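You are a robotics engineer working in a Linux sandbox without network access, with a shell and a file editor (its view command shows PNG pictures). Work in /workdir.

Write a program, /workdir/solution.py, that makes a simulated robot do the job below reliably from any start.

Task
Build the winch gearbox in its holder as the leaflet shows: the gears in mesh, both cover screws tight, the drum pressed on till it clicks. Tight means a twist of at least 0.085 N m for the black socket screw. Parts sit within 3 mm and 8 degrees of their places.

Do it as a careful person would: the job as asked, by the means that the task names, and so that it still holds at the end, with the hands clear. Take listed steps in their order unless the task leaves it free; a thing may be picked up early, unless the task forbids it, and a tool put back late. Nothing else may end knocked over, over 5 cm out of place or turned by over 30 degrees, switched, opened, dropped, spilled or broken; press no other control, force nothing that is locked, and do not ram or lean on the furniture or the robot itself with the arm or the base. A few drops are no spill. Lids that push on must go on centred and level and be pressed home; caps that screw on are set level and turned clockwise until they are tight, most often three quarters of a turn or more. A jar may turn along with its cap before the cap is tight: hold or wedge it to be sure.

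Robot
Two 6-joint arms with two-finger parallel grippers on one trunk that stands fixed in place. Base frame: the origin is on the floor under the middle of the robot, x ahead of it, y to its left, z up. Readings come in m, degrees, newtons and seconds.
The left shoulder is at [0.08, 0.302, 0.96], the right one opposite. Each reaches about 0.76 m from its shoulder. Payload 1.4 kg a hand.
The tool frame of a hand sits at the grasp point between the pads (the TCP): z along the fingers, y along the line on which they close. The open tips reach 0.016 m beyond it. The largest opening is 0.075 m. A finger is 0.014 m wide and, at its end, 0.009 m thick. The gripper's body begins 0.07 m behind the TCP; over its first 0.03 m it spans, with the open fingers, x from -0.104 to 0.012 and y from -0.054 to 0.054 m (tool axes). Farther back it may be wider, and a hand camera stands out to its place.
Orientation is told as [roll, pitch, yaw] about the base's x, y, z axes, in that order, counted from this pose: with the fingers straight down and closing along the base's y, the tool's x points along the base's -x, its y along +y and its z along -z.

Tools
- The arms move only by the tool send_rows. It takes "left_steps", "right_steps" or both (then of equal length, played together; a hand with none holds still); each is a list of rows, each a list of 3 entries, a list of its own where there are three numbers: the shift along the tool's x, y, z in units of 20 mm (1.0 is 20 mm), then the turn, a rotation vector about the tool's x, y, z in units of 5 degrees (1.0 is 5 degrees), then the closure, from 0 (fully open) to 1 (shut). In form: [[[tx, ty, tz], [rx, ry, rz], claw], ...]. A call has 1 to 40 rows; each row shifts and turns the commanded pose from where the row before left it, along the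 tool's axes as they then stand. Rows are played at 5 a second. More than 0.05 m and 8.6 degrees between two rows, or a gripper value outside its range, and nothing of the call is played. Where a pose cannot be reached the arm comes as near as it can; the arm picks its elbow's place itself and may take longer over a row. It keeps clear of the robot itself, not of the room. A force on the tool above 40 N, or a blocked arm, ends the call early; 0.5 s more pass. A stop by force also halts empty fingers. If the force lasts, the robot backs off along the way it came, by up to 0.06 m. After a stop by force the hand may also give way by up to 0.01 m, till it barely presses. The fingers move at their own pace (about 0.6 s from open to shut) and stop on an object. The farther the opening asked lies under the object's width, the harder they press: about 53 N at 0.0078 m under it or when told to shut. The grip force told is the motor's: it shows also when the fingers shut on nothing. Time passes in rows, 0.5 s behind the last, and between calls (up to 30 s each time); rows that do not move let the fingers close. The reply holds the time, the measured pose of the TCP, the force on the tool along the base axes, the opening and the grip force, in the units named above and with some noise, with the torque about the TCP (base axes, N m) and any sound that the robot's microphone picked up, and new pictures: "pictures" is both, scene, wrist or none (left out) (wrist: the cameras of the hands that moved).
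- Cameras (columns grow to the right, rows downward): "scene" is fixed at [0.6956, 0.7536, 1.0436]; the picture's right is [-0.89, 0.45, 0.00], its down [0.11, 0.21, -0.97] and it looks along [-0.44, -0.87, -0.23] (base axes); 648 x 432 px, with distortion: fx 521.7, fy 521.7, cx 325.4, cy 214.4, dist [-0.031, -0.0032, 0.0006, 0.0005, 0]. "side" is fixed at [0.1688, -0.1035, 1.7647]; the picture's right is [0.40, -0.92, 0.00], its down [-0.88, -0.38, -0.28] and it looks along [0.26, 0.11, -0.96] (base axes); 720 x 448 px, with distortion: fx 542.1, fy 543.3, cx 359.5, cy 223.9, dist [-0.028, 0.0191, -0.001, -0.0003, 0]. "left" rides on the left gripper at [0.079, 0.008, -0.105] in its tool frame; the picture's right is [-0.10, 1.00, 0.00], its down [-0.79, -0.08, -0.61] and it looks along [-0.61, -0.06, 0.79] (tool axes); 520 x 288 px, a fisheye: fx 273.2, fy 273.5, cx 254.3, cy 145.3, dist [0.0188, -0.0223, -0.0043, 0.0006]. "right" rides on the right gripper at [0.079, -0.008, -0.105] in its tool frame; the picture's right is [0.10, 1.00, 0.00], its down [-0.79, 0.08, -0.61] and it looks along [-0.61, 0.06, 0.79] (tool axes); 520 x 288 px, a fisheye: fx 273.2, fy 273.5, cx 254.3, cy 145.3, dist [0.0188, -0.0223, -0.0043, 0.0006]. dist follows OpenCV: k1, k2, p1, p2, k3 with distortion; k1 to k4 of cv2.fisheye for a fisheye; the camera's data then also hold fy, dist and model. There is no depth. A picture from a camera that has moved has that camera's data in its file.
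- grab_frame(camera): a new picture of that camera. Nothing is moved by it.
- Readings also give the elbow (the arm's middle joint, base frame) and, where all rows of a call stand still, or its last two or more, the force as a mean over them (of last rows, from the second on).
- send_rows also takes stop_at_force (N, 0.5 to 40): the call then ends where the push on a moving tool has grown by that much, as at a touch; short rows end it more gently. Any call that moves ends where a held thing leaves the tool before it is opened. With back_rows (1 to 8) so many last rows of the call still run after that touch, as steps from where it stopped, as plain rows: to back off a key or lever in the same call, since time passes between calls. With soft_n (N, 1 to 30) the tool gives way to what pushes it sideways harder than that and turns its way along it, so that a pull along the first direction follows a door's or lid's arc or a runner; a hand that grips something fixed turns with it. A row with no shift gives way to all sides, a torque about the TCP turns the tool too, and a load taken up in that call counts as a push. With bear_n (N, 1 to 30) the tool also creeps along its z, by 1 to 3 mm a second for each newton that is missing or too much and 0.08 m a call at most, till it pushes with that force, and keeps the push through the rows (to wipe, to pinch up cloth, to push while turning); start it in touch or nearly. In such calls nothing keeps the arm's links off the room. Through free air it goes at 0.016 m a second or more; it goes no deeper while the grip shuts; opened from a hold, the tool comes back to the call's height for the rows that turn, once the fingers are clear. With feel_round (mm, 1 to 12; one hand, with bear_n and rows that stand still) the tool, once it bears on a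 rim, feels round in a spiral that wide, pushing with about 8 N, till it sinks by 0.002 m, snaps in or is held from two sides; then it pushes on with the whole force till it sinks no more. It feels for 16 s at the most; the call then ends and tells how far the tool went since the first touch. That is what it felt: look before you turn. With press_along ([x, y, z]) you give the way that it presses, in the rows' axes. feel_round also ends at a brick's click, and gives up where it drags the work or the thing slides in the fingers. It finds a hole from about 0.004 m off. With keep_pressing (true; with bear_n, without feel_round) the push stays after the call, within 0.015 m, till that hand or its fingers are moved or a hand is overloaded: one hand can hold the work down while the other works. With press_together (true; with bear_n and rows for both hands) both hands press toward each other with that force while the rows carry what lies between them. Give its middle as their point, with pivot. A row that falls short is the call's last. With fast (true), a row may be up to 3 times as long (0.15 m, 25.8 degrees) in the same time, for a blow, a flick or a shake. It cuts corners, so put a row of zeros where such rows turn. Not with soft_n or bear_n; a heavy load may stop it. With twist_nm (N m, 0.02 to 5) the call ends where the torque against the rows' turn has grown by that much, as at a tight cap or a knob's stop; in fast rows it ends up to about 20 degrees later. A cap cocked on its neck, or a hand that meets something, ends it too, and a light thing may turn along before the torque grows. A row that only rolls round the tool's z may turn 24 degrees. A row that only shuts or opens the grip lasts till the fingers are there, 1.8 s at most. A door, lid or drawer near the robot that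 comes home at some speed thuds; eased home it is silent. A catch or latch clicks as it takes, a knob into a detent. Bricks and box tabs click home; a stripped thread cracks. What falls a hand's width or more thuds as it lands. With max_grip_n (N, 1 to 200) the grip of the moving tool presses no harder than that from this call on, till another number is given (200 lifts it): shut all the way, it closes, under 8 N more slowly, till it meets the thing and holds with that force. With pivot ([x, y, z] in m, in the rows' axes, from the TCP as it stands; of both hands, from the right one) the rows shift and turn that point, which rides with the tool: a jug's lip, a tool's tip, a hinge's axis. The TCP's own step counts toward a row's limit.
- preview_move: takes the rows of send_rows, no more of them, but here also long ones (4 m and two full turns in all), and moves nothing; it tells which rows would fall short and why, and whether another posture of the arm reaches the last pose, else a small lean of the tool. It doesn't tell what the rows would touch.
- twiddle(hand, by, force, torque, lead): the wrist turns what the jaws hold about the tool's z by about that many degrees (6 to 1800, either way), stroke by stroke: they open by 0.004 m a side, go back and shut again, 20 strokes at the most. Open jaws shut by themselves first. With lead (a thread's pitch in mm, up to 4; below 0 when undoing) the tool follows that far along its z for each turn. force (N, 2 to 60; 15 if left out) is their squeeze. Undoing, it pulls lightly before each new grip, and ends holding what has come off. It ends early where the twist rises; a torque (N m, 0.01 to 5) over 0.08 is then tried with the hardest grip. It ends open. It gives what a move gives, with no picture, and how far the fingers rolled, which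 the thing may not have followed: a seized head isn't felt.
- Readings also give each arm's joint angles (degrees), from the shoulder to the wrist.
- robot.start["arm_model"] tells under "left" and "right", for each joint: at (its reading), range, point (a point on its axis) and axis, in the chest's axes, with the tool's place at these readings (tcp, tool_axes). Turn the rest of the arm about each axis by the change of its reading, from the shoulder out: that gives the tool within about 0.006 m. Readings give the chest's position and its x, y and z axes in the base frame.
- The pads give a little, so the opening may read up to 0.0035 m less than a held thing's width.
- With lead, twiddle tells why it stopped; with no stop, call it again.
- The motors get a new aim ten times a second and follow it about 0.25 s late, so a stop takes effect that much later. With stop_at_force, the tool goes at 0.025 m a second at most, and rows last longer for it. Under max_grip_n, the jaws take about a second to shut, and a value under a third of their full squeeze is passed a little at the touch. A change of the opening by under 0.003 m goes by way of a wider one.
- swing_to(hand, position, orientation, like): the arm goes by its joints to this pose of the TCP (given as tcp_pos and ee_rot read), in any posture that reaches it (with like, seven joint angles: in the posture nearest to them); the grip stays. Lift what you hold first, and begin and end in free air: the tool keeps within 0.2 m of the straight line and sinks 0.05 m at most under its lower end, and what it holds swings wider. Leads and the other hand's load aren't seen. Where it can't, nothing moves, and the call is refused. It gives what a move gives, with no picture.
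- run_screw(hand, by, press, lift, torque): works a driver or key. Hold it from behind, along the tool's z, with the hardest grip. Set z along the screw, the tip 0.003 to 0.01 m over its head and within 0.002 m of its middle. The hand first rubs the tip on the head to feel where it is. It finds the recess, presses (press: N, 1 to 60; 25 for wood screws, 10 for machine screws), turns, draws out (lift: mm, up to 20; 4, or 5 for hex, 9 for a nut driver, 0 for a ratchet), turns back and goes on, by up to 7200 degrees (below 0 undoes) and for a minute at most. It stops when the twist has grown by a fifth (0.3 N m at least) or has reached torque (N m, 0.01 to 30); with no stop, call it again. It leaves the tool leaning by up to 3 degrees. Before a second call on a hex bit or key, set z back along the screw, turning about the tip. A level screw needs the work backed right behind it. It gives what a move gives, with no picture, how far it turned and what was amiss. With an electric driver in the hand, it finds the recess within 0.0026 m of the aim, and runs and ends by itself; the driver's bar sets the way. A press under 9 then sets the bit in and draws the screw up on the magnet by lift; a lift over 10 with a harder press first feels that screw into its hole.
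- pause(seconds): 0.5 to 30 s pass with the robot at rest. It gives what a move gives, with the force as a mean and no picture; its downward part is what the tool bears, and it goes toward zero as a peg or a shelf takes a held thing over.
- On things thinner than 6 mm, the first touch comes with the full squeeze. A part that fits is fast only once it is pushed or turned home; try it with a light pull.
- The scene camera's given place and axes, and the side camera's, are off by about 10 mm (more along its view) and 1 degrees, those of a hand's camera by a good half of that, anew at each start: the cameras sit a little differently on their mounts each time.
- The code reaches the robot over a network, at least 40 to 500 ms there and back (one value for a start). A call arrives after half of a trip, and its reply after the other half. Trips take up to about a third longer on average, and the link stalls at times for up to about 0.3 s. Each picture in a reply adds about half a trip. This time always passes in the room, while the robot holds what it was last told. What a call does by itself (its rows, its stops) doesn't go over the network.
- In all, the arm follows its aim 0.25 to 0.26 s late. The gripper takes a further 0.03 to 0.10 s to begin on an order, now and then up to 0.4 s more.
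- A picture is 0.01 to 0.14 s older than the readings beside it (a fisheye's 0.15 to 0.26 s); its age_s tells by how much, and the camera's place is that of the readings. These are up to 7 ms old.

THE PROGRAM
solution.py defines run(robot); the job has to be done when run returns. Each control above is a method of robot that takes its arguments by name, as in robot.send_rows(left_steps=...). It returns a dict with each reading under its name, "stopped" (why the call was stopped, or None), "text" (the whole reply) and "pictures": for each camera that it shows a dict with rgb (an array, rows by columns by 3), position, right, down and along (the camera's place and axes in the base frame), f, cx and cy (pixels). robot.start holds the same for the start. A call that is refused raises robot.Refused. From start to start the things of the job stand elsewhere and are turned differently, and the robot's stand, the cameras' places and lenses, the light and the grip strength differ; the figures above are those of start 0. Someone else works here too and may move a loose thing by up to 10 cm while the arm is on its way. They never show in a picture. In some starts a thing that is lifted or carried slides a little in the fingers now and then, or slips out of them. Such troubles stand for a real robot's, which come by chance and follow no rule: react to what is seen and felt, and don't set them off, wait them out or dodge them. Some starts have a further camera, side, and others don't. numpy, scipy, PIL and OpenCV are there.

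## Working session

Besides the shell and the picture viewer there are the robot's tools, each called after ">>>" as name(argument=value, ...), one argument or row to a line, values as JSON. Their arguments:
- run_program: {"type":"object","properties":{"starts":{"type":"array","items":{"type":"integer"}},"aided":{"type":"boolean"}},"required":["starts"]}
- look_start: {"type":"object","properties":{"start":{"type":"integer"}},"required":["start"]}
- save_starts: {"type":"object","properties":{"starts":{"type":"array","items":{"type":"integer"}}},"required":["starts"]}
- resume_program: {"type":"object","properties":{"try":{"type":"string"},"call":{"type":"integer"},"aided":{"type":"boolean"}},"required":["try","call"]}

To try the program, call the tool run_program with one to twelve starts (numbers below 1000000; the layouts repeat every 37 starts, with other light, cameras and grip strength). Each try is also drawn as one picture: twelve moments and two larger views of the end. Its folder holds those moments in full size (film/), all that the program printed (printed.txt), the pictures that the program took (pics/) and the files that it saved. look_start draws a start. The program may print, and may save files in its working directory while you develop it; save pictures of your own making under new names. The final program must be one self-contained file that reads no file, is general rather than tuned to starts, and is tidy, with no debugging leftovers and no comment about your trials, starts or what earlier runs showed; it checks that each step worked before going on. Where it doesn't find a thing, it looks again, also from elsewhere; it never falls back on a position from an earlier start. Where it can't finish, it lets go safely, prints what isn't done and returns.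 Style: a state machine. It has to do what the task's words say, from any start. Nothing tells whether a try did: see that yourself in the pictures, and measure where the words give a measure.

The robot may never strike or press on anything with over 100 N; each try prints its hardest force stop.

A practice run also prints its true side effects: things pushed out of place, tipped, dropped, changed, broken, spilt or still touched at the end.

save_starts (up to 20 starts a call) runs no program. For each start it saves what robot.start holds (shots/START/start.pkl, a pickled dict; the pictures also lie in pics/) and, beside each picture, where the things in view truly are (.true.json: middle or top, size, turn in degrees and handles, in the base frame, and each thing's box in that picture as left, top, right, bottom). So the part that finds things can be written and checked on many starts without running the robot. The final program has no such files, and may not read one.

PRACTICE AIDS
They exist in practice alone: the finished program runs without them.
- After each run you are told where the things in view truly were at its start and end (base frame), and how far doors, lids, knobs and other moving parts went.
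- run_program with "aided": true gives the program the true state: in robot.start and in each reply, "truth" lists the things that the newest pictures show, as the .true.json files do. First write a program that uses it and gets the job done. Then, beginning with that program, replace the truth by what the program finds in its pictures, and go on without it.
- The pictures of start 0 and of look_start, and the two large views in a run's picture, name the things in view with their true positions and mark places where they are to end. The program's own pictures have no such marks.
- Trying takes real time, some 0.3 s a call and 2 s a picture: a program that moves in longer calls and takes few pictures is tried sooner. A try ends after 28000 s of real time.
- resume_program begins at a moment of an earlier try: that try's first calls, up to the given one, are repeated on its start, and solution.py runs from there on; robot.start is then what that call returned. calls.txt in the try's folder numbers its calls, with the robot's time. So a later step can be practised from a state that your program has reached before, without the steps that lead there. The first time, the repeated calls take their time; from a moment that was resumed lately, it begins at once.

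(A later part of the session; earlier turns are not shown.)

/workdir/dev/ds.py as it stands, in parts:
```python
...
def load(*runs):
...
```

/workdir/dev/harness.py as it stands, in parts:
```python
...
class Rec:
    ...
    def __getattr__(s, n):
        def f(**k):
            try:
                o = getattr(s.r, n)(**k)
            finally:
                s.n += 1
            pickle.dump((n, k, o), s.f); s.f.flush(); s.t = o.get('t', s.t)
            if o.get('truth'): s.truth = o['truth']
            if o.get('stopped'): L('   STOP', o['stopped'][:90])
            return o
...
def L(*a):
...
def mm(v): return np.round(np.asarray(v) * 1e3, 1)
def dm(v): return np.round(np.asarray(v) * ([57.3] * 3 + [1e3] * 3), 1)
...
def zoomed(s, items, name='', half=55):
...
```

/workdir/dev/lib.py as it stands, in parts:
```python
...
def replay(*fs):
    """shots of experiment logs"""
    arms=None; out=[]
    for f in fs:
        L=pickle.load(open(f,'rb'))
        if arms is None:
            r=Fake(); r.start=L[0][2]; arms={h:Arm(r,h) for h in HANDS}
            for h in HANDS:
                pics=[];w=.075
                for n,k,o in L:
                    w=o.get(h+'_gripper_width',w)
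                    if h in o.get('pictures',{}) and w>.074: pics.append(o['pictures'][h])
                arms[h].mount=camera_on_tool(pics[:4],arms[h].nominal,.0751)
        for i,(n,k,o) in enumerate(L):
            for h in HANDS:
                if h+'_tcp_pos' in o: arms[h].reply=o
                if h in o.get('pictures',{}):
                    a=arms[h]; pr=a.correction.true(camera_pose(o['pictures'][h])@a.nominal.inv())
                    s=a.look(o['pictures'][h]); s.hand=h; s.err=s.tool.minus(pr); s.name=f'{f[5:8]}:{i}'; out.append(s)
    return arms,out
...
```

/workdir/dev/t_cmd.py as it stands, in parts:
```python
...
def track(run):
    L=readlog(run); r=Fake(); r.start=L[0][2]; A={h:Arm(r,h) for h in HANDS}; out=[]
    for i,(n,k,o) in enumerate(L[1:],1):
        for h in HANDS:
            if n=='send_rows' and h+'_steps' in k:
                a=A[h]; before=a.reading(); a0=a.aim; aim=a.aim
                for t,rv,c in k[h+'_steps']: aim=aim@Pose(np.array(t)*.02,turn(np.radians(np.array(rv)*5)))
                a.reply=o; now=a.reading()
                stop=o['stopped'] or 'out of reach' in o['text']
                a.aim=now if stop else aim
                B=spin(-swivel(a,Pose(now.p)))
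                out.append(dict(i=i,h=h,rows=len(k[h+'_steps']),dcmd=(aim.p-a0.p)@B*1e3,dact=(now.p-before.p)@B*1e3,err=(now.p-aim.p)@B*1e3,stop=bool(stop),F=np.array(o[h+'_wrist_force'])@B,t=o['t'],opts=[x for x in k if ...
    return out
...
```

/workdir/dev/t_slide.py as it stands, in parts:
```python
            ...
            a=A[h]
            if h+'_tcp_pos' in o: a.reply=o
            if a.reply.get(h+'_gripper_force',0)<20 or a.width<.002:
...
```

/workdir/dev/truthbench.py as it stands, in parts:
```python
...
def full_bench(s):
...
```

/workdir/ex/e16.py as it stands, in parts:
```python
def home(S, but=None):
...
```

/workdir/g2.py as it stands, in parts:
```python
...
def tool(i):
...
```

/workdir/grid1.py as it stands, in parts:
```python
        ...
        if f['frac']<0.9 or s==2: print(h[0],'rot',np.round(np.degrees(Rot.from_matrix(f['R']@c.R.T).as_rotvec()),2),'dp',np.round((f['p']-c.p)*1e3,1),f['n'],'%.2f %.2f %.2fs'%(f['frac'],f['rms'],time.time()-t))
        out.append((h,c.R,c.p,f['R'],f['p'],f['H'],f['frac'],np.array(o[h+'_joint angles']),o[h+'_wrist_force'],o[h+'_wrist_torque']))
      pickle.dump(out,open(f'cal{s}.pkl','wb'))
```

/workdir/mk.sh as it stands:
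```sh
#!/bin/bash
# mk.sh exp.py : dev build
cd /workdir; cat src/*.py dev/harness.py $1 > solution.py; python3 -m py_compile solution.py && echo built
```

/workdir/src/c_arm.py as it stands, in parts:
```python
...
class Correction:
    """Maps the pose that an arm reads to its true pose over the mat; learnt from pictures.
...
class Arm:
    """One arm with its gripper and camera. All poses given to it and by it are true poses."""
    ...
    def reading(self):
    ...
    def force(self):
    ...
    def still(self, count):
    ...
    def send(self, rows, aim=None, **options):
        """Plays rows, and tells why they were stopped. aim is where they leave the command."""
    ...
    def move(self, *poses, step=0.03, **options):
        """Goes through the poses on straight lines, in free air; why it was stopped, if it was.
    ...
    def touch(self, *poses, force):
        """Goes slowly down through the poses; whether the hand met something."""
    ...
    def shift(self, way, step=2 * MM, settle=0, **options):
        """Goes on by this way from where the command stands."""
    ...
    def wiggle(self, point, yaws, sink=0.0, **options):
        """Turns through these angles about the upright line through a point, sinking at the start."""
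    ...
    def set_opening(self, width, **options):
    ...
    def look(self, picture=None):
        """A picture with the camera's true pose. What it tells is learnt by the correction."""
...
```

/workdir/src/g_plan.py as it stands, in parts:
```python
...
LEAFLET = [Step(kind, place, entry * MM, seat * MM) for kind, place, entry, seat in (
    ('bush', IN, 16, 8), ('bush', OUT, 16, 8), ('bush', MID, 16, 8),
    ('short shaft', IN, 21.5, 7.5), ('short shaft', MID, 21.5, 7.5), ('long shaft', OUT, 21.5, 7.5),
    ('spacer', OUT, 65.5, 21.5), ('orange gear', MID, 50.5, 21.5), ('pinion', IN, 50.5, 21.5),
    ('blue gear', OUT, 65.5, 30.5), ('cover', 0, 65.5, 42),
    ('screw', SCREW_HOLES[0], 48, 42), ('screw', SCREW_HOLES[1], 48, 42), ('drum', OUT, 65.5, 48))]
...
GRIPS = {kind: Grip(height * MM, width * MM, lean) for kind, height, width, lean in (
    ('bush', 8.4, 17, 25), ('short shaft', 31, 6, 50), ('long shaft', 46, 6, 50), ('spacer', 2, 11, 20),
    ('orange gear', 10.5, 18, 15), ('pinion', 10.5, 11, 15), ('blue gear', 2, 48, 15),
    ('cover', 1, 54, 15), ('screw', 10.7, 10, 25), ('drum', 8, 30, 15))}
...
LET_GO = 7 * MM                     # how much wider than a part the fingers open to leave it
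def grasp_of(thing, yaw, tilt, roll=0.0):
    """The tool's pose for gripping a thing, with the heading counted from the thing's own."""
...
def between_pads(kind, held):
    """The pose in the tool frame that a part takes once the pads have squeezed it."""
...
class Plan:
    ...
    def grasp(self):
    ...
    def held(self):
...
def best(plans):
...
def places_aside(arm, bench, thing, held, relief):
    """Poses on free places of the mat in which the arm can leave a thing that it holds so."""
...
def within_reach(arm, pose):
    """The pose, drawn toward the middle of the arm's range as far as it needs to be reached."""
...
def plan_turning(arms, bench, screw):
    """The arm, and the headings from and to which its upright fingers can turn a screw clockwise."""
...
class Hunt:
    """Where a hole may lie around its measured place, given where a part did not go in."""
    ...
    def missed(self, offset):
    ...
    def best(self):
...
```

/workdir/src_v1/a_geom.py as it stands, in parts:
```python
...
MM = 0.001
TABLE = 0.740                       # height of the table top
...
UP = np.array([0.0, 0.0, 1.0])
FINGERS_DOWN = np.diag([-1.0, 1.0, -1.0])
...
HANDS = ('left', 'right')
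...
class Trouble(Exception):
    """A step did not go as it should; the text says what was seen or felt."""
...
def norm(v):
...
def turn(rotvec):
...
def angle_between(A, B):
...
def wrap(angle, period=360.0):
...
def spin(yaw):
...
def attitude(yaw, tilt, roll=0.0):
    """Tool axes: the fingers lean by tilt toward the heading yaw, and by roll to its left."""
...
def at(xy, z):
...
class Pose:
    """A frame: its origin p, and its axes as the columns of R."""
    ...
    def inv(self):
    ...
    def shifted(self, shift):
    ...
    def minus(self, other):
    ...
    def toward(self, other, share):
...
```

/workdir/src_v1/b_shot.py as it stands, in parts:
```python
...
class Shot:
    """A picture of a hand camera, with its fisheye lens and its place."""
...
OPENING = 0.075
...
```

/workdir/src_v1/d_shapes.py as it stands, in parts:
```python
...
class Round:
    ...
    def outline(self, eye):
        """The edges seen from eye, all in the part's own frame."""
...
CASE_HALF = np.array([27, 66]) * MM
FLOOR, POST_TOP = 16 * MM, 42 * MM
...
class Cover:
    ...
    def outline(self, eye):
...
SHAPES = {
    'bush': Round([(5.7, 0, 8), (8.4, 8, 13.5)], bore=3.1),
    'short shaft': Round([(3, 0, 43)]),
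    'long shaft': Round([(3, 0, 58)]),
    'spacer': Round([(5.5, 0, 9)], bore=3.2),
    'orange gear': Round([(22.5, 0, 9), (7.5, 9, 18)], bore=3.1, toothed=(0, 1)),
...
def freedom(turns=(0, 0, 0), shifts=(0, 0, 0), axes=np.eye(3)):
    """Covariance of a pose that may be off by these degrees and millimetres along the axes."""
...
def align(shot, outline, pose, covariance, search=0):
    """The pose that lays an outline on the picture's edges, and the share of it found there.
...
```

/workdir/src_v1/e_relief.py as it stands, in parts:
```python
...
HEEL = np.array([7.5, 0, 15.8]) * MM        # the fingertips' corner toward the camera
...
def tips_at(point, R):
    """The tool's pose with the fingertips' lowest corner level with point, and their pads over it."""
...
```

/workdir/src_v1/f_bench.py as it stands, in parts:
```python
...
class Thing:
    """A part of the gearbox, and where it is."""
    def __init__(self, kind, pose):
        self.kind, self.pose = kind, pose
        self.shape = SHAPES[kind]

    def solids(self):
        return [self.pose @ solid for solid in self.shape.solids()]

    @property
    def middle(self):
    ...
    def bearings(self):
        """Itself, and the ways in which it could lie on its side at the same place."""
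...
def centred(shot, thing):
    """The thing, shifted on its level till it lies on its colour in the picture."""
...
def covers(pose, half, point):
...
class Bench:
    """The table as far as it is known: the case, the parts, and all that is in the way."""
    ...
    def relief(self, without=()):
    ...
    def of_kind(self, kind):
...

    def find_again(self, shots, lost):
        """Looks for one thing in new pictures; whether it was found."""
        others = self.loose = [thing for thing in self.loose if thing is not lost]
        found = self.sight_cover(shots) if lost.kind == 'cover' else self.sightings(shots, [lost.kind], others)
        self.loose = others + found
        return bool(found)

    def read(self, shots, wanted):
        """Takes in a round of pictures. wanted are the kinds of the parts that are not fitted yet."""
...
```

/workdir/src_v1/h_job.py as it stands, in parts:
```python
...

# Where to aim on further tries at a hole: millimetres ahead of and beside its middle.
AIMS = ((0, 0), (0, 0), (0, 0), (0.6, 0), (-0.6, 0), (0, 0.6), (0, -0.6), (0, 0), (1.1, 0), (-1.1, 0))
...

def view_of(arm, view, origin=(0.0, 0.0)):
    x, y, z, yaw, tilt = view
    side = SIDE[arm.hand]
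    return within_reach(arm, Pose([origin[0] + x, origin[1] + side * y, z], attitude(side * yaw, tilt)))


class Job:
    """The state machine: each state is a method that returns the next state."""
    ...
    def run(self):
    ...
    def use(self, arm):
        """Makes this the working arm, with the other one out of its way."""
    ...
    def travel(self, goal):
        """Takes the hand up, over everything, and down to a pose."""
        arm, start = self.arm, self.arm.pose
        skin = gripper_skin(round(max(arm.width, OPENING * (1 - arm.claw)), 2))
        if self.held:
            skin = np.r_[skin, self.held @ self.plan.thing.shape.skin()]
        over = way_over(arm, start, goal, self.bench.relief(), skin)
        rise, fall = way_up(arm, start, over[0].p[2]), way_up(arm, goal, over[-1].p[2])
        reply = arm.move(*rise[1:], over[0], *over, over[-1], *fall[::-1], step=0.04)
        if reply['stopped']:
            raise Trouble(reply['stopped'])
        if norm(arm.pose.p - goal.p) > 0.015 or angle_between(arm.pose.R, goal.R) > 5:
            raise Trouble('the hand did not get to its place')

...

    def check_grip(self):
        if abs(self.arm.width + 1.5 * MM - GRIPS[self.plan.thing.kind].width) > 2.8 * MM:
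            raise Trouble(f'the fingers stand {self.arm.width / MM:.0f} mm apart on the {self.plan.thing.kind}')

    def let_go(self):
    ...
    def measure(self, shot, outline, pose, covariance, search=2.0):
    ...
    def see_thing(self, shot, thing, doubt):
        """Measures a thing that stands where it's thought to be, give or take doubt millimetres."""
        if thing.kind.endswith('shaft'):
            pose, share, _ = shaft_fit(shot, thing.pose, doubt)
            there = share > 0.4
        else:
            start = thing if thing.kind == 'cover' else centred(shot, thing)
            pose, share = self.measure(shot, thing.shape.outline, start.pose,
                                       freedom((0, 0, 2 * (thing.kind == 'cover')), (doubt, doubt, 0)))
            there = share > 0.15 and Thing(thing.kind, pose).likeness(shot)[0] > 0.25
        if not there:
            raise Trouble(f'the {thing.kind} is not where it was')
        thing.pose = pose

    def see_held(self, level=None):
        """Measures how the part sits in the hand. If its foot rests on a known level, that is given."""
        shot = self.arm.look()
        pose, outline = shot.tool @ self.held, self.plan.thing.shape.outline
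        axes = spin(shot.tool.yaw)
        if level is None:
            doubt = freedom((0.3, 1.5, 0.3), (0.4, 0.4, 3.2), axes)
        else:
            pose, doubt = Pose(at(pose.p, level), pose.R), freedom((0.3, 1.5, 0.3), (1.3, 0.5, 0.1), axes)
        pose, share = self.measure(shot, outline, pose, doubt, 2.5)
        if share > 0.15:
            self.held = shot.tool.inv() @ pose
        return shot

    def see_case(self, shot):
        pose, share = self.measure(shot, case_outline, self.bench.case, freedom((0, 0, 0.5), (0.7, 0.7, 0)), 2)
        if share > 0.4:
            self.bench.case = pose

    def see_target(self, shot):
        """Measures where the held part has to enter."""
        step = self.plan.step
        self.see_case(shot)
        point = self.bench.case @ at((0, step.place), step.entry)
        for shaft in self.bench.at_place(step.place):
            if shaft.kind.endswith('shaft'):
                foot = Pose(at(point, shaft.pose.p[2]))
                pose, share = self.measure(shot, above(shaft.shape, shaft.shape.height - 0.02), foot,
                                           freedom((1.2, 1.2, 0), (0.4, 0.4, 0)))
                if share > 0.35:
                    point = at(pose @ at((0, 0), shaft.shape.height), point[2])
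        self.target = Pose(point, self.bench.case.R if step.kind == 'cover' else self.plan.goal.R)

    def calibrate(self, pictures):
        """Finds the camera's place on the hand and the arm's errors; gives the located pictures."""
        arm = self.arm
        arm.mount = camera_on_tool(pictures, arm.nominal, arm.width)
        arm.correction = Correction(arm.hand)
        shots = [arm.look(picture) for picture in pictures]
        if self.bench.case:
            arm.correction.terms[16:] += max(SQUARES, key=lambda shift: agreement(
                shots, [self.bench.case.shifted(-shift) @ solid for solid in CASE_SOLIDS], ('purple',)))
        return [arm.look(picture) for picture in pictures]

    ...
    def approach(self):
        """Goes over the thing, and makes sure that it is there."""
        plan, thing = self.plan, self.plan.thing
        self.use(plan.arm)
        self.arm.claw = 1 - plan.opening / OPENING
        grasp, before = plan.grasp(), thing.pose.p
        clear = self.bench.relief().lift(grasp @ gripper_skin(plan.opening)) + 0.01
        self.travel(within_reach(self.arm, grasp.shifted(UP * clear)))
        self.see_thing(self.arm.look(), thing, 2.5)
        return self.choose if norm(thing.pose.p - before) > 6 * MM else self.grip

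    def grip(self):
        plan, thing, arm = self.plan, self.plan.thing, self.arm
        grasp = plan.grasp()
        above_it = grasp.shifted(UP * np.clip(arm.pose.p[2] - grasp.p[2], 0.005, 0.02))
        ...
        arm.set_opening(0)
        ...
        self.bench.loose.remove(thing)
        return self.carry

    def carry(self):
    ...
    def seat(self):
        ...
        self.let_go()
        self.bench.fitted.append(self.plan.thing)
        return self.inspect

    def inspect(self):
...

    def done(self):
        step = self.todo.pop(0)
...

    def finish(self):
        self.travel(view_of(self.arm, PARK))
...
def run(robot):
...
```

```bash
cd /workdir && python3 - <<'EOF'
p='src/h_job.py'; s=open(p).read()
a=s.index("# Where to aim on further tries"); b=s.index("def view_of")
s=s[:a]+'''# For each gear: degrees from one tooth to the next, and the way along the case that leads
# away from what it could come to rest on.
TEETH = {'orange gear': (12, 1), 'pinion': (36, 1), 'blue gear': (12, -1)}
ON_SHAFT = ('spacer', 'orange gear', 'pinion', 'blue gear', 'cover')
SEATED = 2.5 * MM                           # how far over its seat a part may seem to stop
TIGHT = 0.12                                # N m
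MOST_TOUCHES = 14                           # in one search for a hole
MOST_TROUBLES = 6                           # in one step


'''+s[b:]
a=s.index("        reply = arm.move(*rise[1:]"); b=s.index("    def check_grip")
s=s[:a]+'''        stopped = arm.move(*rise[1:], over[0], *over, over[-1], *fall[::-1], step=0.04)
        if stopped:
            raise Trouble(stopped)
        if norm(arm.pose.p - goal.p) > 0.015 or angle_between(arm.pose.R, goal.R) > 5:
            raise Trouble('the hand did not get to its place')

    def descend(self, pose):
        """Takes the open fingers down to a pose under them."""
        over = pose.shifted(UP * np.clip(self.arm.pose.p[2] - pose.p[2] - 2 * MM, 3 * MM, 0.02))
        if self.arm.move(over, pose, step=4 * MM, stop_at_force=18):
            raise Trouble(f'the hand met something on the way down to the {self.plan.thing.kind}')

    def rise(self, height):
        self.arm.shift(UP * height, step=4 * MM)

    @property
    def part(self):
        """The pose of the part in the hand."""
        return self.arm.pose @ self.held

    @property
    def height(self):
        """How high over the table the foot of the part in the hand is."""
        return self.part.p[2] - TABLE

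    def poise(self, height):
        """Brings the held part to this height on the target's upright line, in free air."""
        self.arm.move(Pose(at(self.target.p, TABLE + height), self.target.R) @ self.held.inv(), step=4 * MM)

    def sink(self, height, force=6.0):
        """Lowers the held part on the target's upright line, to this height or till it meets something."""
        poses = (Pose(at(self.target.p, TABLE + z), self.target.R) for z in (self.height, height - 3.5 * MM))
        self.arm.touch(*(pose @ self.held.inv() for pose in poses), force=force)
        self.check_grip()

    def close_on(self, thing):
        before = self.arm.pose
        self.arm.set_opening(0)
        self.check_grip()
        self.held = between_pads(thing.kind, before.toward(self.arm.pose, 0.5).inv() @ thing.pose)

'''+s[b:]
a=s.index("    def see_held"); b=s.index("    def calibrate")
s=s[:a]+'''    def see_held(self, level):
        """Measures how the part sits in the hand while its foot rests on a known level."""
        shot = self.arm.look()
        pose = shot.tool @ self.held
        doubt = freedom((0.3, 0.5, 0.7), (1.3, 0.5, 0.1), spin(shot.tool.yaw))
        pose, share = self.measure(shot, self.plan.thing.shape.outline, Pose(at(pose.p, level), pose.R), doubt)
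        if share > 0.4:
            self.held = shot.tool.inv() @ pose

    def see_case(self, shot):
        pose, share = self.measure(shot, case_outline, self.bench.case, freedom((0, 0, 0.5), (0.7, 0.7, 0)), 2)
        if share > 0.4:
            self.bench.case = pose

    def is_screw(self, shot, thing):
        """Whether what was taken for the spacer from afar is a screw."""
        guesses = [centred(shot, guess) for guess in [thing] + Thing('screw', thing.pose).bearings()]
        shares = [align(shot, guess.shape.outline, guess.pose, freedom(shifts=(1.5, 1.5, 0)), 2)[1] for guess in guesses]
        return max(shares[1:]) > shares[0] + 0.12

'''+s[b:]
a=s.index("        self.see_thing(self.arm.look(), thing, 2.5)"); b=s.index("    def done(self)")
s=s[:a]+'''        shot = self.arm.look()
        if thing.kind == 'spacer' and self.is_screw(shot, thing):
            self.bench.swap_names(thing, 'screw')
            return self.choose
        self.see_thing(shot, thing, 2.5)
        return self.choose if norm(thing.pose.p - before) > 6 * MM else self.grip

    def grip(self):
        plan, thing = self.plan, self.plan.thing
        self.descend(plan.grasp().shifted(UP * 7 * MM))
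        self.see_thing(self.arm.look(), thing, 1)
        self.descend(plan.grasp())
        self.close_on(thing)
        if thing.kind == 'cover':
            self.see_held(thing.pose.p[2])
        self.bench.loose.remove(thing)
        return self.carry

    def carry(self):
        """Brings the part over its place."""
        step, self.target = self.plan.step, self.plan.goal
        clear = 0.015 if step is None else step.entry - step.seat + 0.014 + self.plan.thing.shape.radius % 0.03 / 2
        self.travel(within_reach(self.arm, self.target.shifted(UP * clear) @ self.held.inv()))
        self.check_grip()
        if step is None:
            return self.set_down
        self.see_case(self.arm.look())
        self.target = Pose(self.bench.case @ at((0, step.place), 0),
                           self.bench.case.R if step.kind == 'cover' else self.target.R)
        self.poise(step.entry + 6 * MM)
        return self.thread

    def set_down(self):
        """Stands the part on the mat."""
        thing = self.plan.thing
        for _ in range(3):
            self.sink(0, 4)
            if self.height < SEATED:
                break
        if self.height > 8 * MM:
            raise Trouble(f'the {thing.kind} did not get down to the mat')
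        thing.pose = Pose(at(self.part.p, TABLE), spin(self.part.yaw * (thing.kind == 'cover')))
        self.let_go()
        self.bench.loose.append(thing)
        return self.choose

    def thread(self):
        """Finds the hole or the shaft with light touches, each beside those that missed."""
        step, middle = self.plan.step, self.target
        hunt = Hunt(self.arm.pose.yaw)
        for _ in range(MOST_TOUCHES):
            self.target = middle.shifted(hunt.best())
            self.sink(step.seat)
            touched = self.part.p
            if self.twist_in() if step.kind == 'bush' else self.height < max(step.entry - 4.5 * MM, step.seat + 3 * MM):
                return self.seat
            hunt.missed(touched - middle.p)
            self.rise(max(step.entry - self.height, 0) + 5.5 * MM)
        raise Trouble(f'the {step.kind} does not go in')

    def twist_in(self):
        """Presses a bush on the rim of its bore, turning it to and fro; whether it went home."""
        step = self.plan.step
        for depth in (3 * MM, 1.5 * MM):
            if step.entry - 3 * MM < self.height:
                self.arm.wiggle(self.part.p, [7, 14, 7, 0, -7, -14, -7, 0], depth)
        if step.seat + SEATED / 2 < self.height < step.entry - 3 * MM:
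            self.target = Pose(self.part.p, self.target.R)
            self.sink(step.seat, 7)
        return self.height < step.seat + SEATED

    def seat(self):
        """Lowers the part to its seat. A gear that stands on the teeth of its mate is turned a little."""
        step, first = self.plan.step, self.target
        pitch, away = TEETH.get(step.kind, (0, 0))
        for count in range(1, 7 if pitch else 3):
            if self.height < step.seat + SEATED:
                break
            self.target = Pose(first.p + self.bench.case.R[:, 1] * away * 0.7 * MM,
                               spin(wrap(count * 0.382, 1) * pitch) @ first.R)
            self.rise(4.5 * MM)
            self.poise(self.height)
            self.sink(step.seat, 7)
        return self.release

    def release(self):
        step, thing = self.plan.step, self.plan.thing
        seated = self.height < step.seat + SEATED
        thing.pose = self.bench.case @ Pose([0, step.place, step.seat])
        self.let_go()
        self.bench.fitted.append(thing)
        return self.inspect if seated else self.feel

    def feel(self):
        """Presses with the fingertips on a part that may not be home, and so feels how high it stands."""
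        step, thing, arm = self.plan.step, self.plan.thing, self.arm
        top = thing.pose @ at((0, 0), thing.shape.height)
        R = attitude(arm.pose.yaw, min(arm.pose.tilt, 10))
        over = tips_at(top + UP * (step.entry - step.seat + 4 * MM), R)
        self.rise(over.p[2] - arm.pose.p[2])
        arm.claw = 1 - 9 * MM / OPENING if step.kind in ON_SHAFT else 1.0
        arm.move(within_reach(arm, over.shifted(UP * 8 * MM)), over, over, over, step=4 * MM)
        arm.touch(tips_at(top - UP * 6 * MM, R), force=6)
        proud = arm.pose.p[2] - tips_at(top, R).p[2]
        self.rise(6 * MM)
        if proud < -3.5 * MM:
            self.bench.fitted.remove(thing)
            raise Trouble(f'the {thing.kind} is not at its place')
        if proud < SEATED:
            return self.inspect
        thing.pose = thing.pose.shifted(UP * proud)
        return self.take_again

    def take_again(self):
        """Grips a part that stands too high where it is, to seat it once more."""
        plan, arm = self.plan, self.arm
        self.troubles += 1
        if self.troubles >= MOST_TROUBLES:
            raise Trouble(f'the {plan.thing.kind} does not go down to its seat')
        arm.set_opening(GRIPS[plan.thing.kind].width + LET_GO)
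        self.descend(grasp_of(plan.thing, arm.pose.yaw - plan.thing.pose.yaw, arm.pose.tilt))
        self.close_on(plan.thing)
        self.bench.fitted.remove(plan.thing)
        self.target = plan.thing.pose
        return self.seat

    def inspect(self):
        """Sees whether the part has stayed where it belongs."""
        step, thing = self.plan.step, self.plan.thing
        self.rise(0.03)
        shot = self.arm.look()
        self.see_case(shot)
        self.measure(shot, thing.shape.outline, thing.pose, freedom((1, 1, 0.5), (0.5, 0.5, 1)), 2)
        return self.tighten if step.kind == 'screw' else self.done

    def tighten(self):
        return self.done

'''+s[b:]
s=s.replace("            return self.carry\n        if self.plan is None","            return self.put_aside\n        if self.plan is None")
s=s.replace('''                self.bench.fitted.append(self.plan.thing)
                return self.inspect
''','''                self.plan.thing.pose = self.bench.case @ Pose([0, self.plan.step.place, self.plan.step.seat])
                self.bench.fitted.append(self.plan.thing)
                return self.feel
''')
s=s.replace('''    def finish(self):''','''    def put_aside(self):
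        """Chooses a place on the mat for the part in the hand, so that it can be gripped anew."""
        plan = self.plan
        plan.thing.pose, plan.step = self.part, None
        plan.goal = next(places_aside(self.arm, self.bench, plan.thing, self.held, self.bench.relief()), None)
        if plan.goal is None:
            raise Trouble(f'there is no free place for the {plan.thing.kind}')
        return self.carry

    def finish(self):''')
open(p,'w').write(s)

p='src/f_bench.py'; s=open(p).read()
s=s.replace('''        self.kind, self.pose = kind, pose
        self.shape = SHAPES[kind]

''','''        self.kind, self.pose = kind, pose

    @property
    def shape(self):
        return SHAPES[self.kind]

''')
s=s.replace('''    def find_again(self''','''    def swap_names(self, thing, kind):
        """The thing has proved to be of this kind, so one that was taken for such is of its kind."""
        others = self.of_kind(kind)
        if others:
            others[0].kind, others[0].pose = thing.kind, Pose(at(others[0].middle, thing.pose.p[2]))
        thing.kind = kind
        self.loose.append(self.loose.pop(self.loose.index(thing)))

    def find_again(self''')
open(p,'w').write(s)
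EOF
cat > dev/jobdev.py <<'EOF'
# ---- logging wrappers ----
def _truth(kind, p):
    c = [t for t in REC.truth or [] if all(w in t['name'] for w in kind.split())]
    t = min(c, key=lambda t: norm(np.array(t['centre']) - p)) if c else None
    return t and (t['centre'], t['tilt'], t['yaw'])
def _sounds(r): return ' | '.join(l for l in r['text'].split('\n') if not any(k in l for k in ('left_', 'right_', 'chest', 't: ', 'joints allow', 'stopped in')))
def _state(name):
    f = getattr(Job, name)
    def g(self):
        L('==', name, self.todo[0].kind if self.todo else '')
        try: nxt = f(self)
        except Trouble as e: L('!! TROUBLE', e); raise
        if name == 'choose' and self.plan and self.todo:
            p = self.plan; L('   plan', p.thing.kind, mm(p.thing.pose.p), p.arm.hand, p.angles, mm(p.opening), 'goal', mm(p.goal.p), round((p.goal @ p.held().inv()).yaw), 'step' if p.step else 'ASIDE', p.merit)
        if name in ('survey', 'search'):
            b = self.bench; L('   case', mm(b.case.p), b.case.yaw, 'block', b.block and mm(b.block.p), *[f'{t.kind}{"~" * int(t.lying)} {np.round(t.pose.p * 1e3).astype(int)}' for t in b.loose])
        return nxt
    g.__name__ = name; setattr(Job, name, g)
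STATES = 'orient survey search choose approach grip carry set_down thread seat feel inspect take_again tighten press recover put_aside finish'.split()
_measure = Job.measure
def _m(self, shot, outline, pose, cov, search=2.0):
    out, share = _measure(self, shot, outline, pose, cov, search); who = sys._getframe(1).f_code.co_name
    L('     ', who, mm(out.p), 'd', dm(out.minus(pose)), f'share {share:.2f}', '' if shot.located else 'UNLOCATED', _truth(self.plan.thing.kind, out.p) or '' if who != 'see_case' else '')
    if who != 'see_case':
        big = np.ptp(outline(UP)[0], axis=0).max() > .06; zoomed(shot, [(outline, out)], who, 165 if big else 70)
    return out, share
Job.measure = _m
_send = Arm.send
def _s(self, rows, aim=None, **k):
    r = _send(self, rows, aim, **k); who = [sys._getframe(i).f_code.co_name for i in (1, 2, 3)]
    p = (self.pose @ JOB.held).p if JOB.held else self.pose.p
    near = JOB.held and JOB.plan.step and JOB.bench.case.inv() @ p - [0, JOB.plan.step.place, 0]
    L('        ', who[2] if who[1] == 'sink' else '', who[1], who[0], len(rows), ('rel', mm(near)) if JOB.held and JOB.plan.step and norm(near[:2]) < .02 else mm(p), 'F', self.force.round(0), 'w', mm(self.width), 'STOP' * bool(r), _sounds(self.reply)[:300])
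    return r
Arm.send = _s
JOB = None; SKIP = (); _skips = [0]
def dev_main(robot):
    global JOB
    for n in STATES:
        if hasattr(Job, n): _state(n)
    JOB = Job(robot)
    JOB.todo = [s for k, s in enumerate(LEAFLET)]
    if SKIP:
        f = Job.survey
        def survey(self):
            n = f(self); self.todo = [s for k, s in enumerate(LEAFLET) if k not in SKIP]; Job.survey = f; return n
        Job.survey = survey
    JOB.run()
def skip_failures():
    _recover = Job.recover
    def recover(self):
        nxt = _recover(self)
        if not self.held and (nxt == self.survey or self.troubles > 2):
            L('## SKIP STEP'); self.arm.set_opening(.05); self.plan = None; self.troubles = 0; self.todo.pop(0); _skips[0] += 1
            return self.choose if _skips[0] < 4 else self.finish
        return nxt
    Job.recover = recover
    _search = Job.search
    def search(self):
        nxt = _search(self)
        if nxt == self.survey: self.plan = None; raise Trouble('not found by search')
        return nxt
    Job.search = search
EOF
sed -i "s/        if o.get('stopped'): L('   STOP', o\['stopped'\]\[:90\])/        if o.get('stopped') and 'push' not in o['stopped']: L('   STOP', o['stopped'][:120])/" dev/harness.py; grep -h "STOP" runs/028_start2/log.txt | cut -c12-120 | sed 's/[0-9.]//g' | sort | uniq -c
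cat > ex/e20.py <<'EOF'
skip_failures()
def tighten(self):
    screw = self.plan.thing; arm, first, last = plan_turning(self.arms, self.bench, screw); L('turning', arm.hand, first, last)
    self.use(arm); arm.claw = 1 - .018 / OPENING
    T = lambda z, yaw: Pose(at(screw.pose.p, z * MM + HEEL[2]), attitude(yaw, 0)); mid = (first + last) / 2
    self.travel(T(812, mid)); s = arm.look(); self.see_case(s); screw.pose = self.bench.case @ Pose([0, self.plan.step.place, POST_TOP])
    self.measure(s, screw.shape.outline, screw.pose, freedom((1, 1, 0), (1, 1, .3)))
    self.descend(T(801, mid)); self.descend(T(794, mid))
    for k in range(5):
        r = REC.twiddle(hand=arm.hand, by=540, force=15, torque=.12, lead=1.0); arm.reply = r; arm.aim = arm.reading(); L('TWIDDLE', _sounds(r), r['stopped'], arm.pose.yaw, mm(arm.pose.p), arm.width)
        s = arm.look(); self.measure(s, screw.shape.outline, screw.pose.shifted(-UP * 2 * MM), freedom((1, 1, 0), (.3, .3, 2)))
        if r['stopped'] or 'tight' in r['text'] or 'twist' in r['text']: break
    arm.claw = 1 - .018 / OPENING; self.rise(.02)
    return self.done
Job.tighten = tighten
_thread = Job.thread
def thread(self):
    step, arm = self.plan.step, self.arm
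    if step.kind == 'screw':
        self.sink(step.seat)
        if self.height > .045:
            down = arm.pose.R.T @ -UP
            arm.send(arm.still(2), None, bear_n=8, feel_round=3, press_along=down.tolist()); L('FEEL', arm.reply['text'][-400:].replace('\n', ' | '))
            self.target = Pose(self.part.p, self.target.R)
        if self.height < .045: return self.seat
        self.rise(.006)
    if step.kind == 'drum':
        middle = self.target; hunt = Hunt(arm.pose.yaw)
        for k in range(7):
            self.target = middle.shifted(hunt.best()); self.sink(step.seat)
            if self.height < step.entry - .003: break
            hunt.missed(self.part.p - middle.p); self.rise(.0055)
        else:
            self.target = middle; self.sink(step.seat)
            arm.send(arm.still(2), None, bear_n=10, feel_round=3, press_along=(arm.pose.R.T @ -UP).tolist()); L('FEEL', arm.reply['text'][-400:].replace('\n', ' | '))
        for k in range(16):
            arm.shift(-UP * .0015, step=MM, settle=2)
            if arm.force[2] > 32 or 'click' in arm.reply['text']: break
        self.rise(.003)
        return self.release
    return _thread(self)
Job.thread = thread
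EOF
./mk.sh "dev/jobdev.py ex/e20.py"
```

```text
     11     STOP stopped in row  (left hand): the force on the tool changed by as much as was asked; the c
      5     STOP stopped in row  (right hand): the force on the tool changed by as much as was asked; the
     10     STOP stopped in row  (right hand): the force on the tool changed by as much as was asked; the 
built
```

```bash
cd /workdir && sed -i "s/'push' not in o\['stopped'\]/'changed by' not in o['stopped']/" dev/harness.py && python3 - <<'EOF'
p='src/h_job.py'; s=open(p).read()
s=s.replace("        clear = 0.015 if step is None else step.entry - step.seat + 0.014 + self.plan.thing.shape.radius % 0.03 / 2\n",
"        clear = 0.015 if step is None else step.entry - step.seat + (0.028 if step.kind in WIDE else 0.015)\n")
s=s.replace("SEATED = 2.5","WIDE = ('orange gear', 'blue gear', 'drum')     # these hide the case when they are close over it\nSEATED = 2.5")
open(p,'w').write(s)
EOF
cat dev/t_plan.py; cat shots/2/pics/000_side.true.json | head -c 1200
```

```text
exec(open('/workdir/dev/truthbench.py').read())
import time
for s in map(int,sys.argv[1:]):
    B,T=full_bench(s); A=fake_arms(s); t0=time.time(); o=''
    for step in LEAFLET:
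        for _ in range(2):
            th=B.of_kind(step.kind); p=best(plan_fitting(A,B,t,step) for t in th) or best(plan_staging(A,B,t,step) for t in th)
            if not p: o+=f' NONE({step.kind} {np.round(th[0].pose.p[:2],2)})'; B.loose.remove(th[0]); B.fitted.append(Thing(step.kind,B.case@Pose([0,step.place,step.seat]))); break
            if p.step:
                o+=f' {step.kind[:2]}{p.arm.hand[0].upper()}{p.angles[1]}'+'n'*int(p.opening-GRIPS[step.kind].width<.01); B.loose.remove(p.thing); B.fitted.append(Thing(step.kind,p.goal)); break
            o+=f' [{p.arm.hand[0].upper()}{p.angles}]'; p.thing.pose=p.goal
    print(s,np.round(B.case.p[:2],2),f'{time.time()-t0:.0f}s',o,flush=True)
{"time_s": 0.0, "things": [{"name": "bronze bush", "centre": [0.338, 0.13, 0.747], "size": [0.017, 0.017, 0.014], "yaw": -169.0, "tilt": 0, "foot_top_z": [0.74, 0.753], "box": [336, 212, 343, 221]}, {"name": "short steel shaft", "centre": [0.509, 0.165, 0.769], "size": [0.006, 0.006, 0.043], "yaw": -92.0, "tilt": 0, "foot_top_z": [0.748, 0.791], "box": [402, 183, 405, 193]}, {"name": "bronze bush", "centre": [0.467, 0.236, 0.747], "size": [0.017, 0.017, 0.014], "yaw": -67.0, "tilt": 0, "foot_top_z": [0.74, 0.753], "box": [376, 181, 382, 189]}, {"name": "short steel shaft", "centre": [0.508, 0.131, 0.769], "size": [0.006, 0.006, 0.043], "yaw": -92.0, "tilt": 0, "foot_top_z": [0.748, 0.791], "box": [406, 191, 410, 202]}, {"name": "bronze bush", "centre": [0.222, 0.121, 0.747], "size": [0.017, 0.017, 0.014], "yaw": 121.0, "tilt": 0, "foot_top_z": [0.74, 0.753], "box": [288, 222, 295, 230]}, {"name": "long steel shaft", "centre": [0.507, 0.097, 0.777], "size": [0.006, 0.006, 0.058], "yaw": -92.0, "tilt": 0, "foot_top_z": [0.748, 0.806], "box": [410, 193, 414, 209]}, {"name": "black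 spacer", "centre": [0.336, 0.177, 0.744], "size": [0.011, 0.011, 0.009], "yaw": 119.0, "tilt": 0, "foot_t
```

```bash
cd /workdir && cat dev/truthbench.py
```

```text
exec(open('/workdir/dev/survey.py').read())
WANT=[s.kind for s in LEAFLET]
def truth_bench(s):
    T=layout(s); B=Bench(); B.mat[:]=True
    for t in T:
        n=t['name']; c=np.array(t['centre']); k=KINDS.get(n)
        if 'case' in n: B.case=Pose(at(c,TABLE),spin(t['yaw']+90))
        elif 'parts block' in n: B.block=Pose(at(c,TABLE),spin(t['yaw']+90))
        elif 'gearbox cover' in n: B.rest=Pose(at(c,TABLE),spin(t['yaw']+90)); B.loose.append(Thing('cover',B.rest.shifted(UP*REST_TOP)))
        elif k: B.loose.append(Thing(k,Pose(at(c,TABLE+HOLE_FLOOR if 'shaft' in k else .756 if c[2]>.76 else TABLE))))
        elif 'feeder' in n and 'size' in t:
            m=(abs((CELLS-at(c,0))@spin(t['yaw']))[...,:2]<np.array(t['size'][:2])/2+.015).all(-1); B.ground[m]=80
    return B,T
def fake_arms(s):
    r=Fake(); r.start=pickle.load(open(f'/workdir/shots/{s}/start.pkl','rb')); A=[Arm(r,h) for h in HANDS]
    for a in A: a.mount=a.nominal
    return A
def full_bench(s):
    B,T=truth_bench(s)
    if B.case is None:
        p=pickle.load(open(f'/workdir/shots/{s}/start.pkl','rb'))['pictures']['scene']; r,g,b=p['rgb'].astype(float).transpose(2,0,1)
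        m=grown(grown((b>1.45*g)&(r>1.1*g)&(b>1.15*r),-1),1); _,_,st,c=cv2.connectedComponentsWithStats(np.uint8(m)); best_=None
        for k in np.argsort(-st[1:,4])+1:
            d=np.array(p['along'])+np.array(p['right'])*(c[k][0]-p['cx'])/p['f']+np.array(p['down'])*(c[k][1]-p['cy'])/p['f']; q=p['position']+d*(.762-p['position'][2])/d[2]
            if .25<q[0]<.52 and abs(q[1])<.16: break
        B.case=Pose(at(q,TABLE))
    sh=sorted(B.of_kind('short shaft'),key=lambda t:norm(t.pose.p-B.of_kind('long shaft')[0].pose.p)); u=unit(sh[1].pose.p-B.of_kind('long shaft')[0].pose.p)
    B.block=Pose(at(sh[1].pose.p-u*.085,TABLE),spin(np.degrees(np.arctan2(-u[0],u[1]))))
    d=CELLS-B.case.p; B.mat=(d[...,0]>-.11)&(d[...,0]<.25)&(abs(d[...,1])<.25)
    return B,T
```

```bash
cd /workdir && cat > dev/mock.py <<'EOF'
"""logic dry run: python3 dev/mock.py LAYOUT SEED [exp files]; no vision"""
exec(open('/workdir/dev/truthbench.py').read())
import os, time
os.makedirs('/tmp/mock', exist_ok=True); os.chdir('/tmp/mock')
LAY, rng = int(sys.argv[1]), np.random.default_rng(int(sys.argv[2]))
for f in ['dev/harness.py', 'dev/jobdev.py'] + sys.argv[3:]: exec(compile(open('/workdir/' + f).read(), f, 'exec'))
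from scipy.spatial.transform import Rotation
TRUE, _ = full_bench(LAY); ERR = float(os.environ.get('ERR', .7)); SLIP = float(os.environ.get('SLIP', 0))
class Mock:
    class Refused(Exception): pass
    def __init__(s):
        s.start = pickle.load(open(f'/workdir/shots/{LAY}/start.pkl', 'rb')); s.t = 0
        s.pose = {h: Arm(s, h).reading() for h in HANDS}; s.w = {h: .075 for h in HANDS}; s.held = None; s.fit = []
    def reply(s, stopped=None, text=''):
        o = {'t': s.t, 'stopped': stopped, 'text': text, 'pictures': {h: s.start['pictures'][h] for h in HANDS}}
        for h in HANDS:
            o.update({h + '_tcp_pos': s.pose[h].p.tolist(), h + '_ee_rot': Rotation.from_matrix(s.pose[h].R @ FINGERS_DOWN).as_euler('xyz', degrees=True).tolist(), h + '_gripper_width': s.w[h], h + '_wrist_force': [0, 0, 0], h + '_wrist_torque': [0, 0, 0]})
        return o
    def floor(s, th, p, was):
        l = TRUE.case.inv() @ p
        for st in LEAFLET:
            off = norm(l[:2] - [0, st.place])
            if st.kind == th.kind and off < .006:
                if was > TABLE + st.entry - .001 and off > .001: return TABLE + st.entry
                if st.kind in TEETH and was > TABLE + st.seat + .008 and s.teeth: return TABLE + st.seat + .009
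                return TABLE + st.seat
        return TABLE
    def send_rows(s, left_steps=None, right_steps=None, **k):
        h, rows = ('left', left_steps) if left_steps else ('right', right_steps); assert 0 < len(rows) <= 40; s.t += 1.1; s.teeth = rng.random() < .5
        for t, r, c in rows:
            t, r = np.array(t) * .02, np.array(r) * 5; assert norm(t) <= .0501 and (norm(r) <= 8.6 or (norm(r[:2]) + norm(t) < 1e-6 and norm(r) <= 24)) and 0 <= c <= 1, (t, r, c); s.t += .2
            old = s.pose[h]; new = old @ Pose(t, turn(np.radians(r))); s.pose[h] = new; w = OPENING * (1 - c)
            if s.held and s.held[0] == h:
                _, th, rel = s.held
                if w > s.w[h] + .002 or (norm(t) > .01 and rng.random() < SLIP):
                    p = (old @ rel).p; s.teeth = rng.random() < .2; z = s.floor(th, p, p[2]); th.pose = Pose(at(p, z), spin(th.pose.yaw)); s.held = None
                    if c == 1: s.w[h] = 0; return s.reply('the held thing left the tool')
                else:
                    th.pose = new @ rel; z = s.floor(th, th.pose.p, (old @ rel).p[2])
                    if th.pose.p[2] < z - 1e-5:
                        s.pose[h] = new.shifted(UP * (z - th.pose.p[2])); th.pose = s.pose[h] @ rel
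                        if 'stop_at_force' in k: return s.reply('the force on the tool changed by as much as was asked')
                    continue
            tip = new @ np.array([0, 0, .0125])
            near = [th for th in TRUE.loose if norm((th.middle - tip)[:2]) < .012 and th.pose.p[2] - .002 < tip[2] < th.pose.p[2] + th.shape.height]
            if near and w < s.w[h] - .001 and c == 1:
                th = min(near, key=lambda th: abs(tip[2] - th.pose.p[2] - GRIPS[th.kind].height)); s.w[h] = GRIPS[th.kind].width - .0015
                s.held = h, th, between_pads(th.kind, new.inv() @ th.pose); continue
            s.w[h] = w
            if w < .0095 and 'stop_at_force' in k:
                low = (new @ HEEL)[2]; tops = [th.pose.p[2] + th.shape.height for th in TRUE.loose if norm((th.middle - tip)[:2]) < .012 and (w < .005 or 'shaft' not in th.kind)]
                if tops and low < max(tops): s.pose[h] = new.shifted(UP * (max(tops) - low)); return s.reply('the force on the tool changed by as much as was asked')
        return s.reply()
    def grab_frame(s, camera): return s.reply()
    def pause(s, seconds): return s.reply()
    def twiddle(s, hand, **k): s.w[hand] = .018; return s.reply(None, 'twist')
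Correction.true = lambda s, p: p; Correction.read = lambda s, p, rounds=4: p
def _look(self, picture=None):
    sh = Shot(self.robot.start['pictures'][self.hand], self.pose @ self.nominal); sh.tool = self.pose; sh.located = True; return sh
Arm.look = _look; zoomed = lambda *a, **k: None
align = lambda shot, outline, pose, cov, search=0: (pose, .7)
def _see(self, shot, thing, doubt):
    c = [t for t in TRUE.loose if t.kind == thing.kind and norm(t.pose.p - thing.pose.p) < .01]
    if not c: raise Trouble('not where it was')
    thing.pose = c[0].pose.shifted(at(rng.normal(0, ERR * MM, 2), 0))
Job.see_thing = _see; Job.is_screw = lambda *a: False
def _loose(self): return [Thing(t.kind, Pose(t.pose.p, t.pose.R)) for t in TRUE.loose if not covers(TRUE.case, CASE_HALF, t.pose.p)]
def orient(self):
    for a in self.arms: a.mount = a.nominal
    self.use(self.arms[0]); self.bench = copy.copy(TRUE); self.bench.fitted = []; return self.survey
def survey(self): self.bench.loose = _loose(self); return self.choose
def _again(self, shots, lost): self.loose = _loose(self); return True
Job.orient = orient; Job.survey = survey; Bench.find_again = _again
t0 = time.time(); run(Mock()); print('sim', round(REC.t), 'calls', REC.n, 'real', round(time.time() - t0), 'left', len(JOB.todo))
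EOF
python3 dev/mock.py 2 1 ex/e20.py; grep -E "==|TROUBLE" /tmp/mock/log.txt | grep -vE "choose|approach|grip|carry" | awk '{printf "%s/%s ", $4,$5}'
```

```text
sim 504 calls 185 real 18 left 0
orient/bush survey/bush thread/bush seat/bush inspect/bush thread/bush seat/bush inspect/bush thread/bush seat/bush inspect/bush thread/short seat/short inspect/short thread/short seat/short inspect/short thread/long seat/long inspect/long thread/spacer seat/spacer inspect/spacer thread/orange seat/orange inspect/orange thread/pinion seat/pinion inspect/pinion thread/blue seat/blue inspect/blue thread/cover seat/cover inspect/cover thread/screw seat/screw inspect/screw tighten/screw thread/screw seat/screw inspect/screw tighten/screw thread/drum feel/drum inspect/drum finish/ 
```

```bash
cd /workdir && (ERR=1.6 SLIP=.004 python3 dev/mock.py 29 2 ex/e20.py; grep -E "==|TROUBLE" /tmp/mock/log.txt | grep -vE "choose|approach|grip|carry" | awk '{printf "%s/%s ", $4,$5}'); ./mk.sh "dev/jobdev.py ex/e20.py"
```

```text
sim 627 calls 233 real 20 left 0
orient/bush survey/bush thread/bush seat/bush inspect/bush thread/bush seat/bush inspect/bush thread/bush seat/bush inspect/bush thread/short seat/short inspect/short thread/short seat/short inspect/short thread/long seat/long inspect/long thread/spacer seat/spacer inspect/spacer thread/orange seat/orange inspect/orange thread/pinion seat/pinion inspect/pinion thread/blue seat/blue inspect/blue thread/cover seat/cover inspect/cover thread/screw seat/screw inspect/screw tighten/screw thread/screw seat/screw inspect/screw tighten/screw thread/drum feel/drum inspect/drum finish/ built
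```

>>> run_program(
  starts=[2,29],
  aided=true,
)

```text
start 2: the program ran to its end; ended at 580 s after 295 calls; force stops 0; side effects: gb shaft3 is still touched; picture: runs/030_start2/film.png
truly, at the start (base frame, m): bronze bush middle [0.338, 0.13, 0.747], turned -169.0 degrees; short steel shaft middle [0.509, 0.165, 0.769], turned -92.0 degrees; bronze bush middle [0.467, 0.236, 0.747], turned -67.0 degrees; short steel shaft middle [0.508, 0.131, 0.769], turned -92.0 degrees; bronze bush middle [0.222, 0.121, 0.747], turned 121.0 degrees; long steel shaft middle [0.507, 0.097, 0.777], turned -92.0 degrees; black spacer middle [0.336, 0.177, 0.744], turned 119.0 degrees; orange double gear middle [0.251, -0.262, 0.749], turned 27.0 degrees; white pinion middle [0.286, 0.139, 0.749], turned -178.0 degrees; blue output gear middle [0.249, -0.152, 0.744], turned 162.0 degrees; clear gearbox cover middle [0.408, -0.228, 0.753], turned -83.0 degrees; black socket screw middle [0.221, -0.075, 0.748], turned -142.0 degrees; black socket screw middle [0.333, 0.096, 0.748], turned 176.0 degrees; red winch drum middle [0.534, -0.214, 0.751], turned 121.0 degrees; purple gearbox case middle [0.33, -0.05, 0.763], turned -90.0 degrees; address label middle [0.446, 0.34, 0.815], turned -90.0 degrees
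truly, at the end (base frame, m): bronze bush middle [0.329, -0.013, 0.755], turned 156.0 degrees; short steel shaft middle [0.329, -0.013, 0.769], turned 166.0 degrees; bronze bush middle [0.467, 0.236, 0.747], turned -67.0 degrees; short steel shaft middle [0.33, -0.042, 0.769], turned 127.0 degrees; bronze bush middle [0.33, -0.042, 0.755], turned 121.0 degrees; long steel shaft middle [0.245, 0.436, 0.919], turned 7.0 degrees; black spacer middle [0.336, 0.177, 0.744], turned 119.0 degrees; orange double gear middle [0.251, -0.262, 0.749], turned 27.0 degrees; white pinion middle [0.286, 0.139, 0.749], turned -178.0 degrees; blue output gear middle [0.249, -0.152, 0.744], turned 162.0 degrees; clear gearbox cover middle [0.408, -0.228, 0.753], turned -83.0 degrees; black socket screw middle [0.221, -0.075, 0.748], turned -142.0 degrees; black socket screw middle [0.333, 0.096, 0.748], turned 176.0 degrees; red winch drum middle [0.534, -0.214, 0.751], turned 121.0 degrees; teal mailer right inner wall middle [0.338, 0.484, 0.741], turned to -0.0 degrees (shut 90.0, open 0.0); teal mailer right front ear middle [0.262, 0.549, 0.741], turned to -0.0 degrees (shut 90.0, open 0.0)
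truly, parts that move: teal mailer right inner wall turns from 90 (shut) to 0 (open) degrees: -0 at the start, -0 to -0 on the way, -0 at the end; teal mailer right front ear turns from 90 (shut) to 0 (open) degrees: -0 at the start, -0 to -0 on the way, -0 at the end
approach: the hand did not get to its place
approach: the hand did not get to its place
approach: the hand did not get to its place
thread: the short shaft does not go in
thread: the short shaft does not go in
set_down: the short shaft did not get down to the mat
set_down: the short shaft did not get down to the mat
set_down: the short shaft did not get down to the mat
set_down: the short shaft did not get down to the mat
thread: the long shaft does not go in
set_down: the long shaft did not get down to the mat
set_down: the long shaft did not get down to the mat
set_down: the long shaft did not get down to the mat
set_down: the long shaft did not get down to the mat
set_down: the long shaft did not get down to the mat
not done: the long shaft
not done: the spacer
not done: the orange gear
not done: the pinion
not done: the blue gear
not done: the cover
not done: the screw
not done: the screw
not done: the drum

start 29: the program ran to its end; ended at 655 s after 305 calls; force stops 0; side effects: none; picture: runs/030_start29/film.png
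truly, at the start (base frame, m): bronze bush middle [0.477, 0.018, 0.747], turned 180.0 degrees; short steel shaft middle [0.556, 0.154, 0.769], turned -90.0 degrees; bronze bush middle [0.249, -0.124, 0.747], turned -145.0 degrees; short steel shaft middle [0.555, 0.12, 0.769], turned -90.0 degrees; bronze bush middle [0.435, 0.283, 0.747], turned -115.0 degrees; long steel shaft middle [0.555, 0.086, 0.777], turned -90.0 degrees; black spacer middle [0.253, 0.269, 0.744], turned -53.0 degrees; orange double gear middle [0.331, 0.147, 0.749], turned -96.0 degrees; white pinion middle [0.499, 0.167, 0.749], turned -164.0 degrees; blue output gear middle [0.239, 0.005, 0.744], turned -77.0 degrees; clear gearbox cover middle [0.425, -0.155, 0.753], turned -90.0 degrees; black socket screw middle [0.255, 0.111, 0.748], turned 110.0 degrees; black socket screw middle [0.264, -0.09, 0.748], turned -109.0 degrees; red winch drum middle [0.416, 0.032, 0.751], turned -58.0 degrees; purple gearbox case middle [0.33, 0.0, 0.763], turned -90.0 degrees; cover rest middle [0.425, -0.152, 0.745], turned -90.0 degrees
truly, at the end (base frame, m): short steel shaft middle [0.33, 0.037, 0.769], turned 103.0 degrees; bronze bush middle [0.33, 0.037, 0.755], turned -147.0 degrees; short steel shaft middle [0.331, 0.008, 0.769], turned 137.0 degrees; long steel shaft middle [0.33, -0.022, 0.777], turned 6.0 degrees; black spacer middle [0.33, -0.022, 0.766], turned -16.0 degrees; orange double gear middle [0.331, 0.007, 0.771], turned -156.0 degrees; white pinion middle [0.331, 0.037, 0.771], turned 111.0 degrees; blue output gear middle [0.33, -0.022, 0.775], turned -71.0 degrees; clear gearbox cover middle [0.331, 0.0, 0.785], turned -90.0 degrees; black socket screw middle [0.33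, 0.058, 0.789], turned 70.0 degrees; black socket screw middle [0.264, -0.09, 0.748], turned -109.0 degrees; red winch drum middle [0.447, -0.052, 0.751], turned -51.0 degrees; purple gearbox case middle [0.33, 0.0, 0.763], turned -90.0 degrees; red-handled hex key middle [0.555, -0.015, 0.789], turned -91.0 degrees; drilled parts block middle [0.557, 0.071, 0.752], turned -91.0 degrees; cover rest middle [0.425, -0.152, 0.745], turned -90.0 degrees
truly, parts that move: teal mailer right inner wall turns from 90 (shut) to 0 (open) degrees: -0 at the start, -0 to -0 on the way, -0 at the end; teal mailer right wall top turns from 90 (shut) to 0 (open) degrees: -0 at the start, -0 to -0 on the way, -0 at the end; teal mailer right front ear turns from 90 (shut) to 0 (open) degrees: -0 at the start, -0 to -0 on the way, -0 at the end
approach: the hand did not get to its place
search: the hand did not get to its place
search: the hand did not get to its place
approach: the hand did not get to its place
search: the hand did not get to its place
search: the hand did not get to its place
finish: the hand did not get to its place
```

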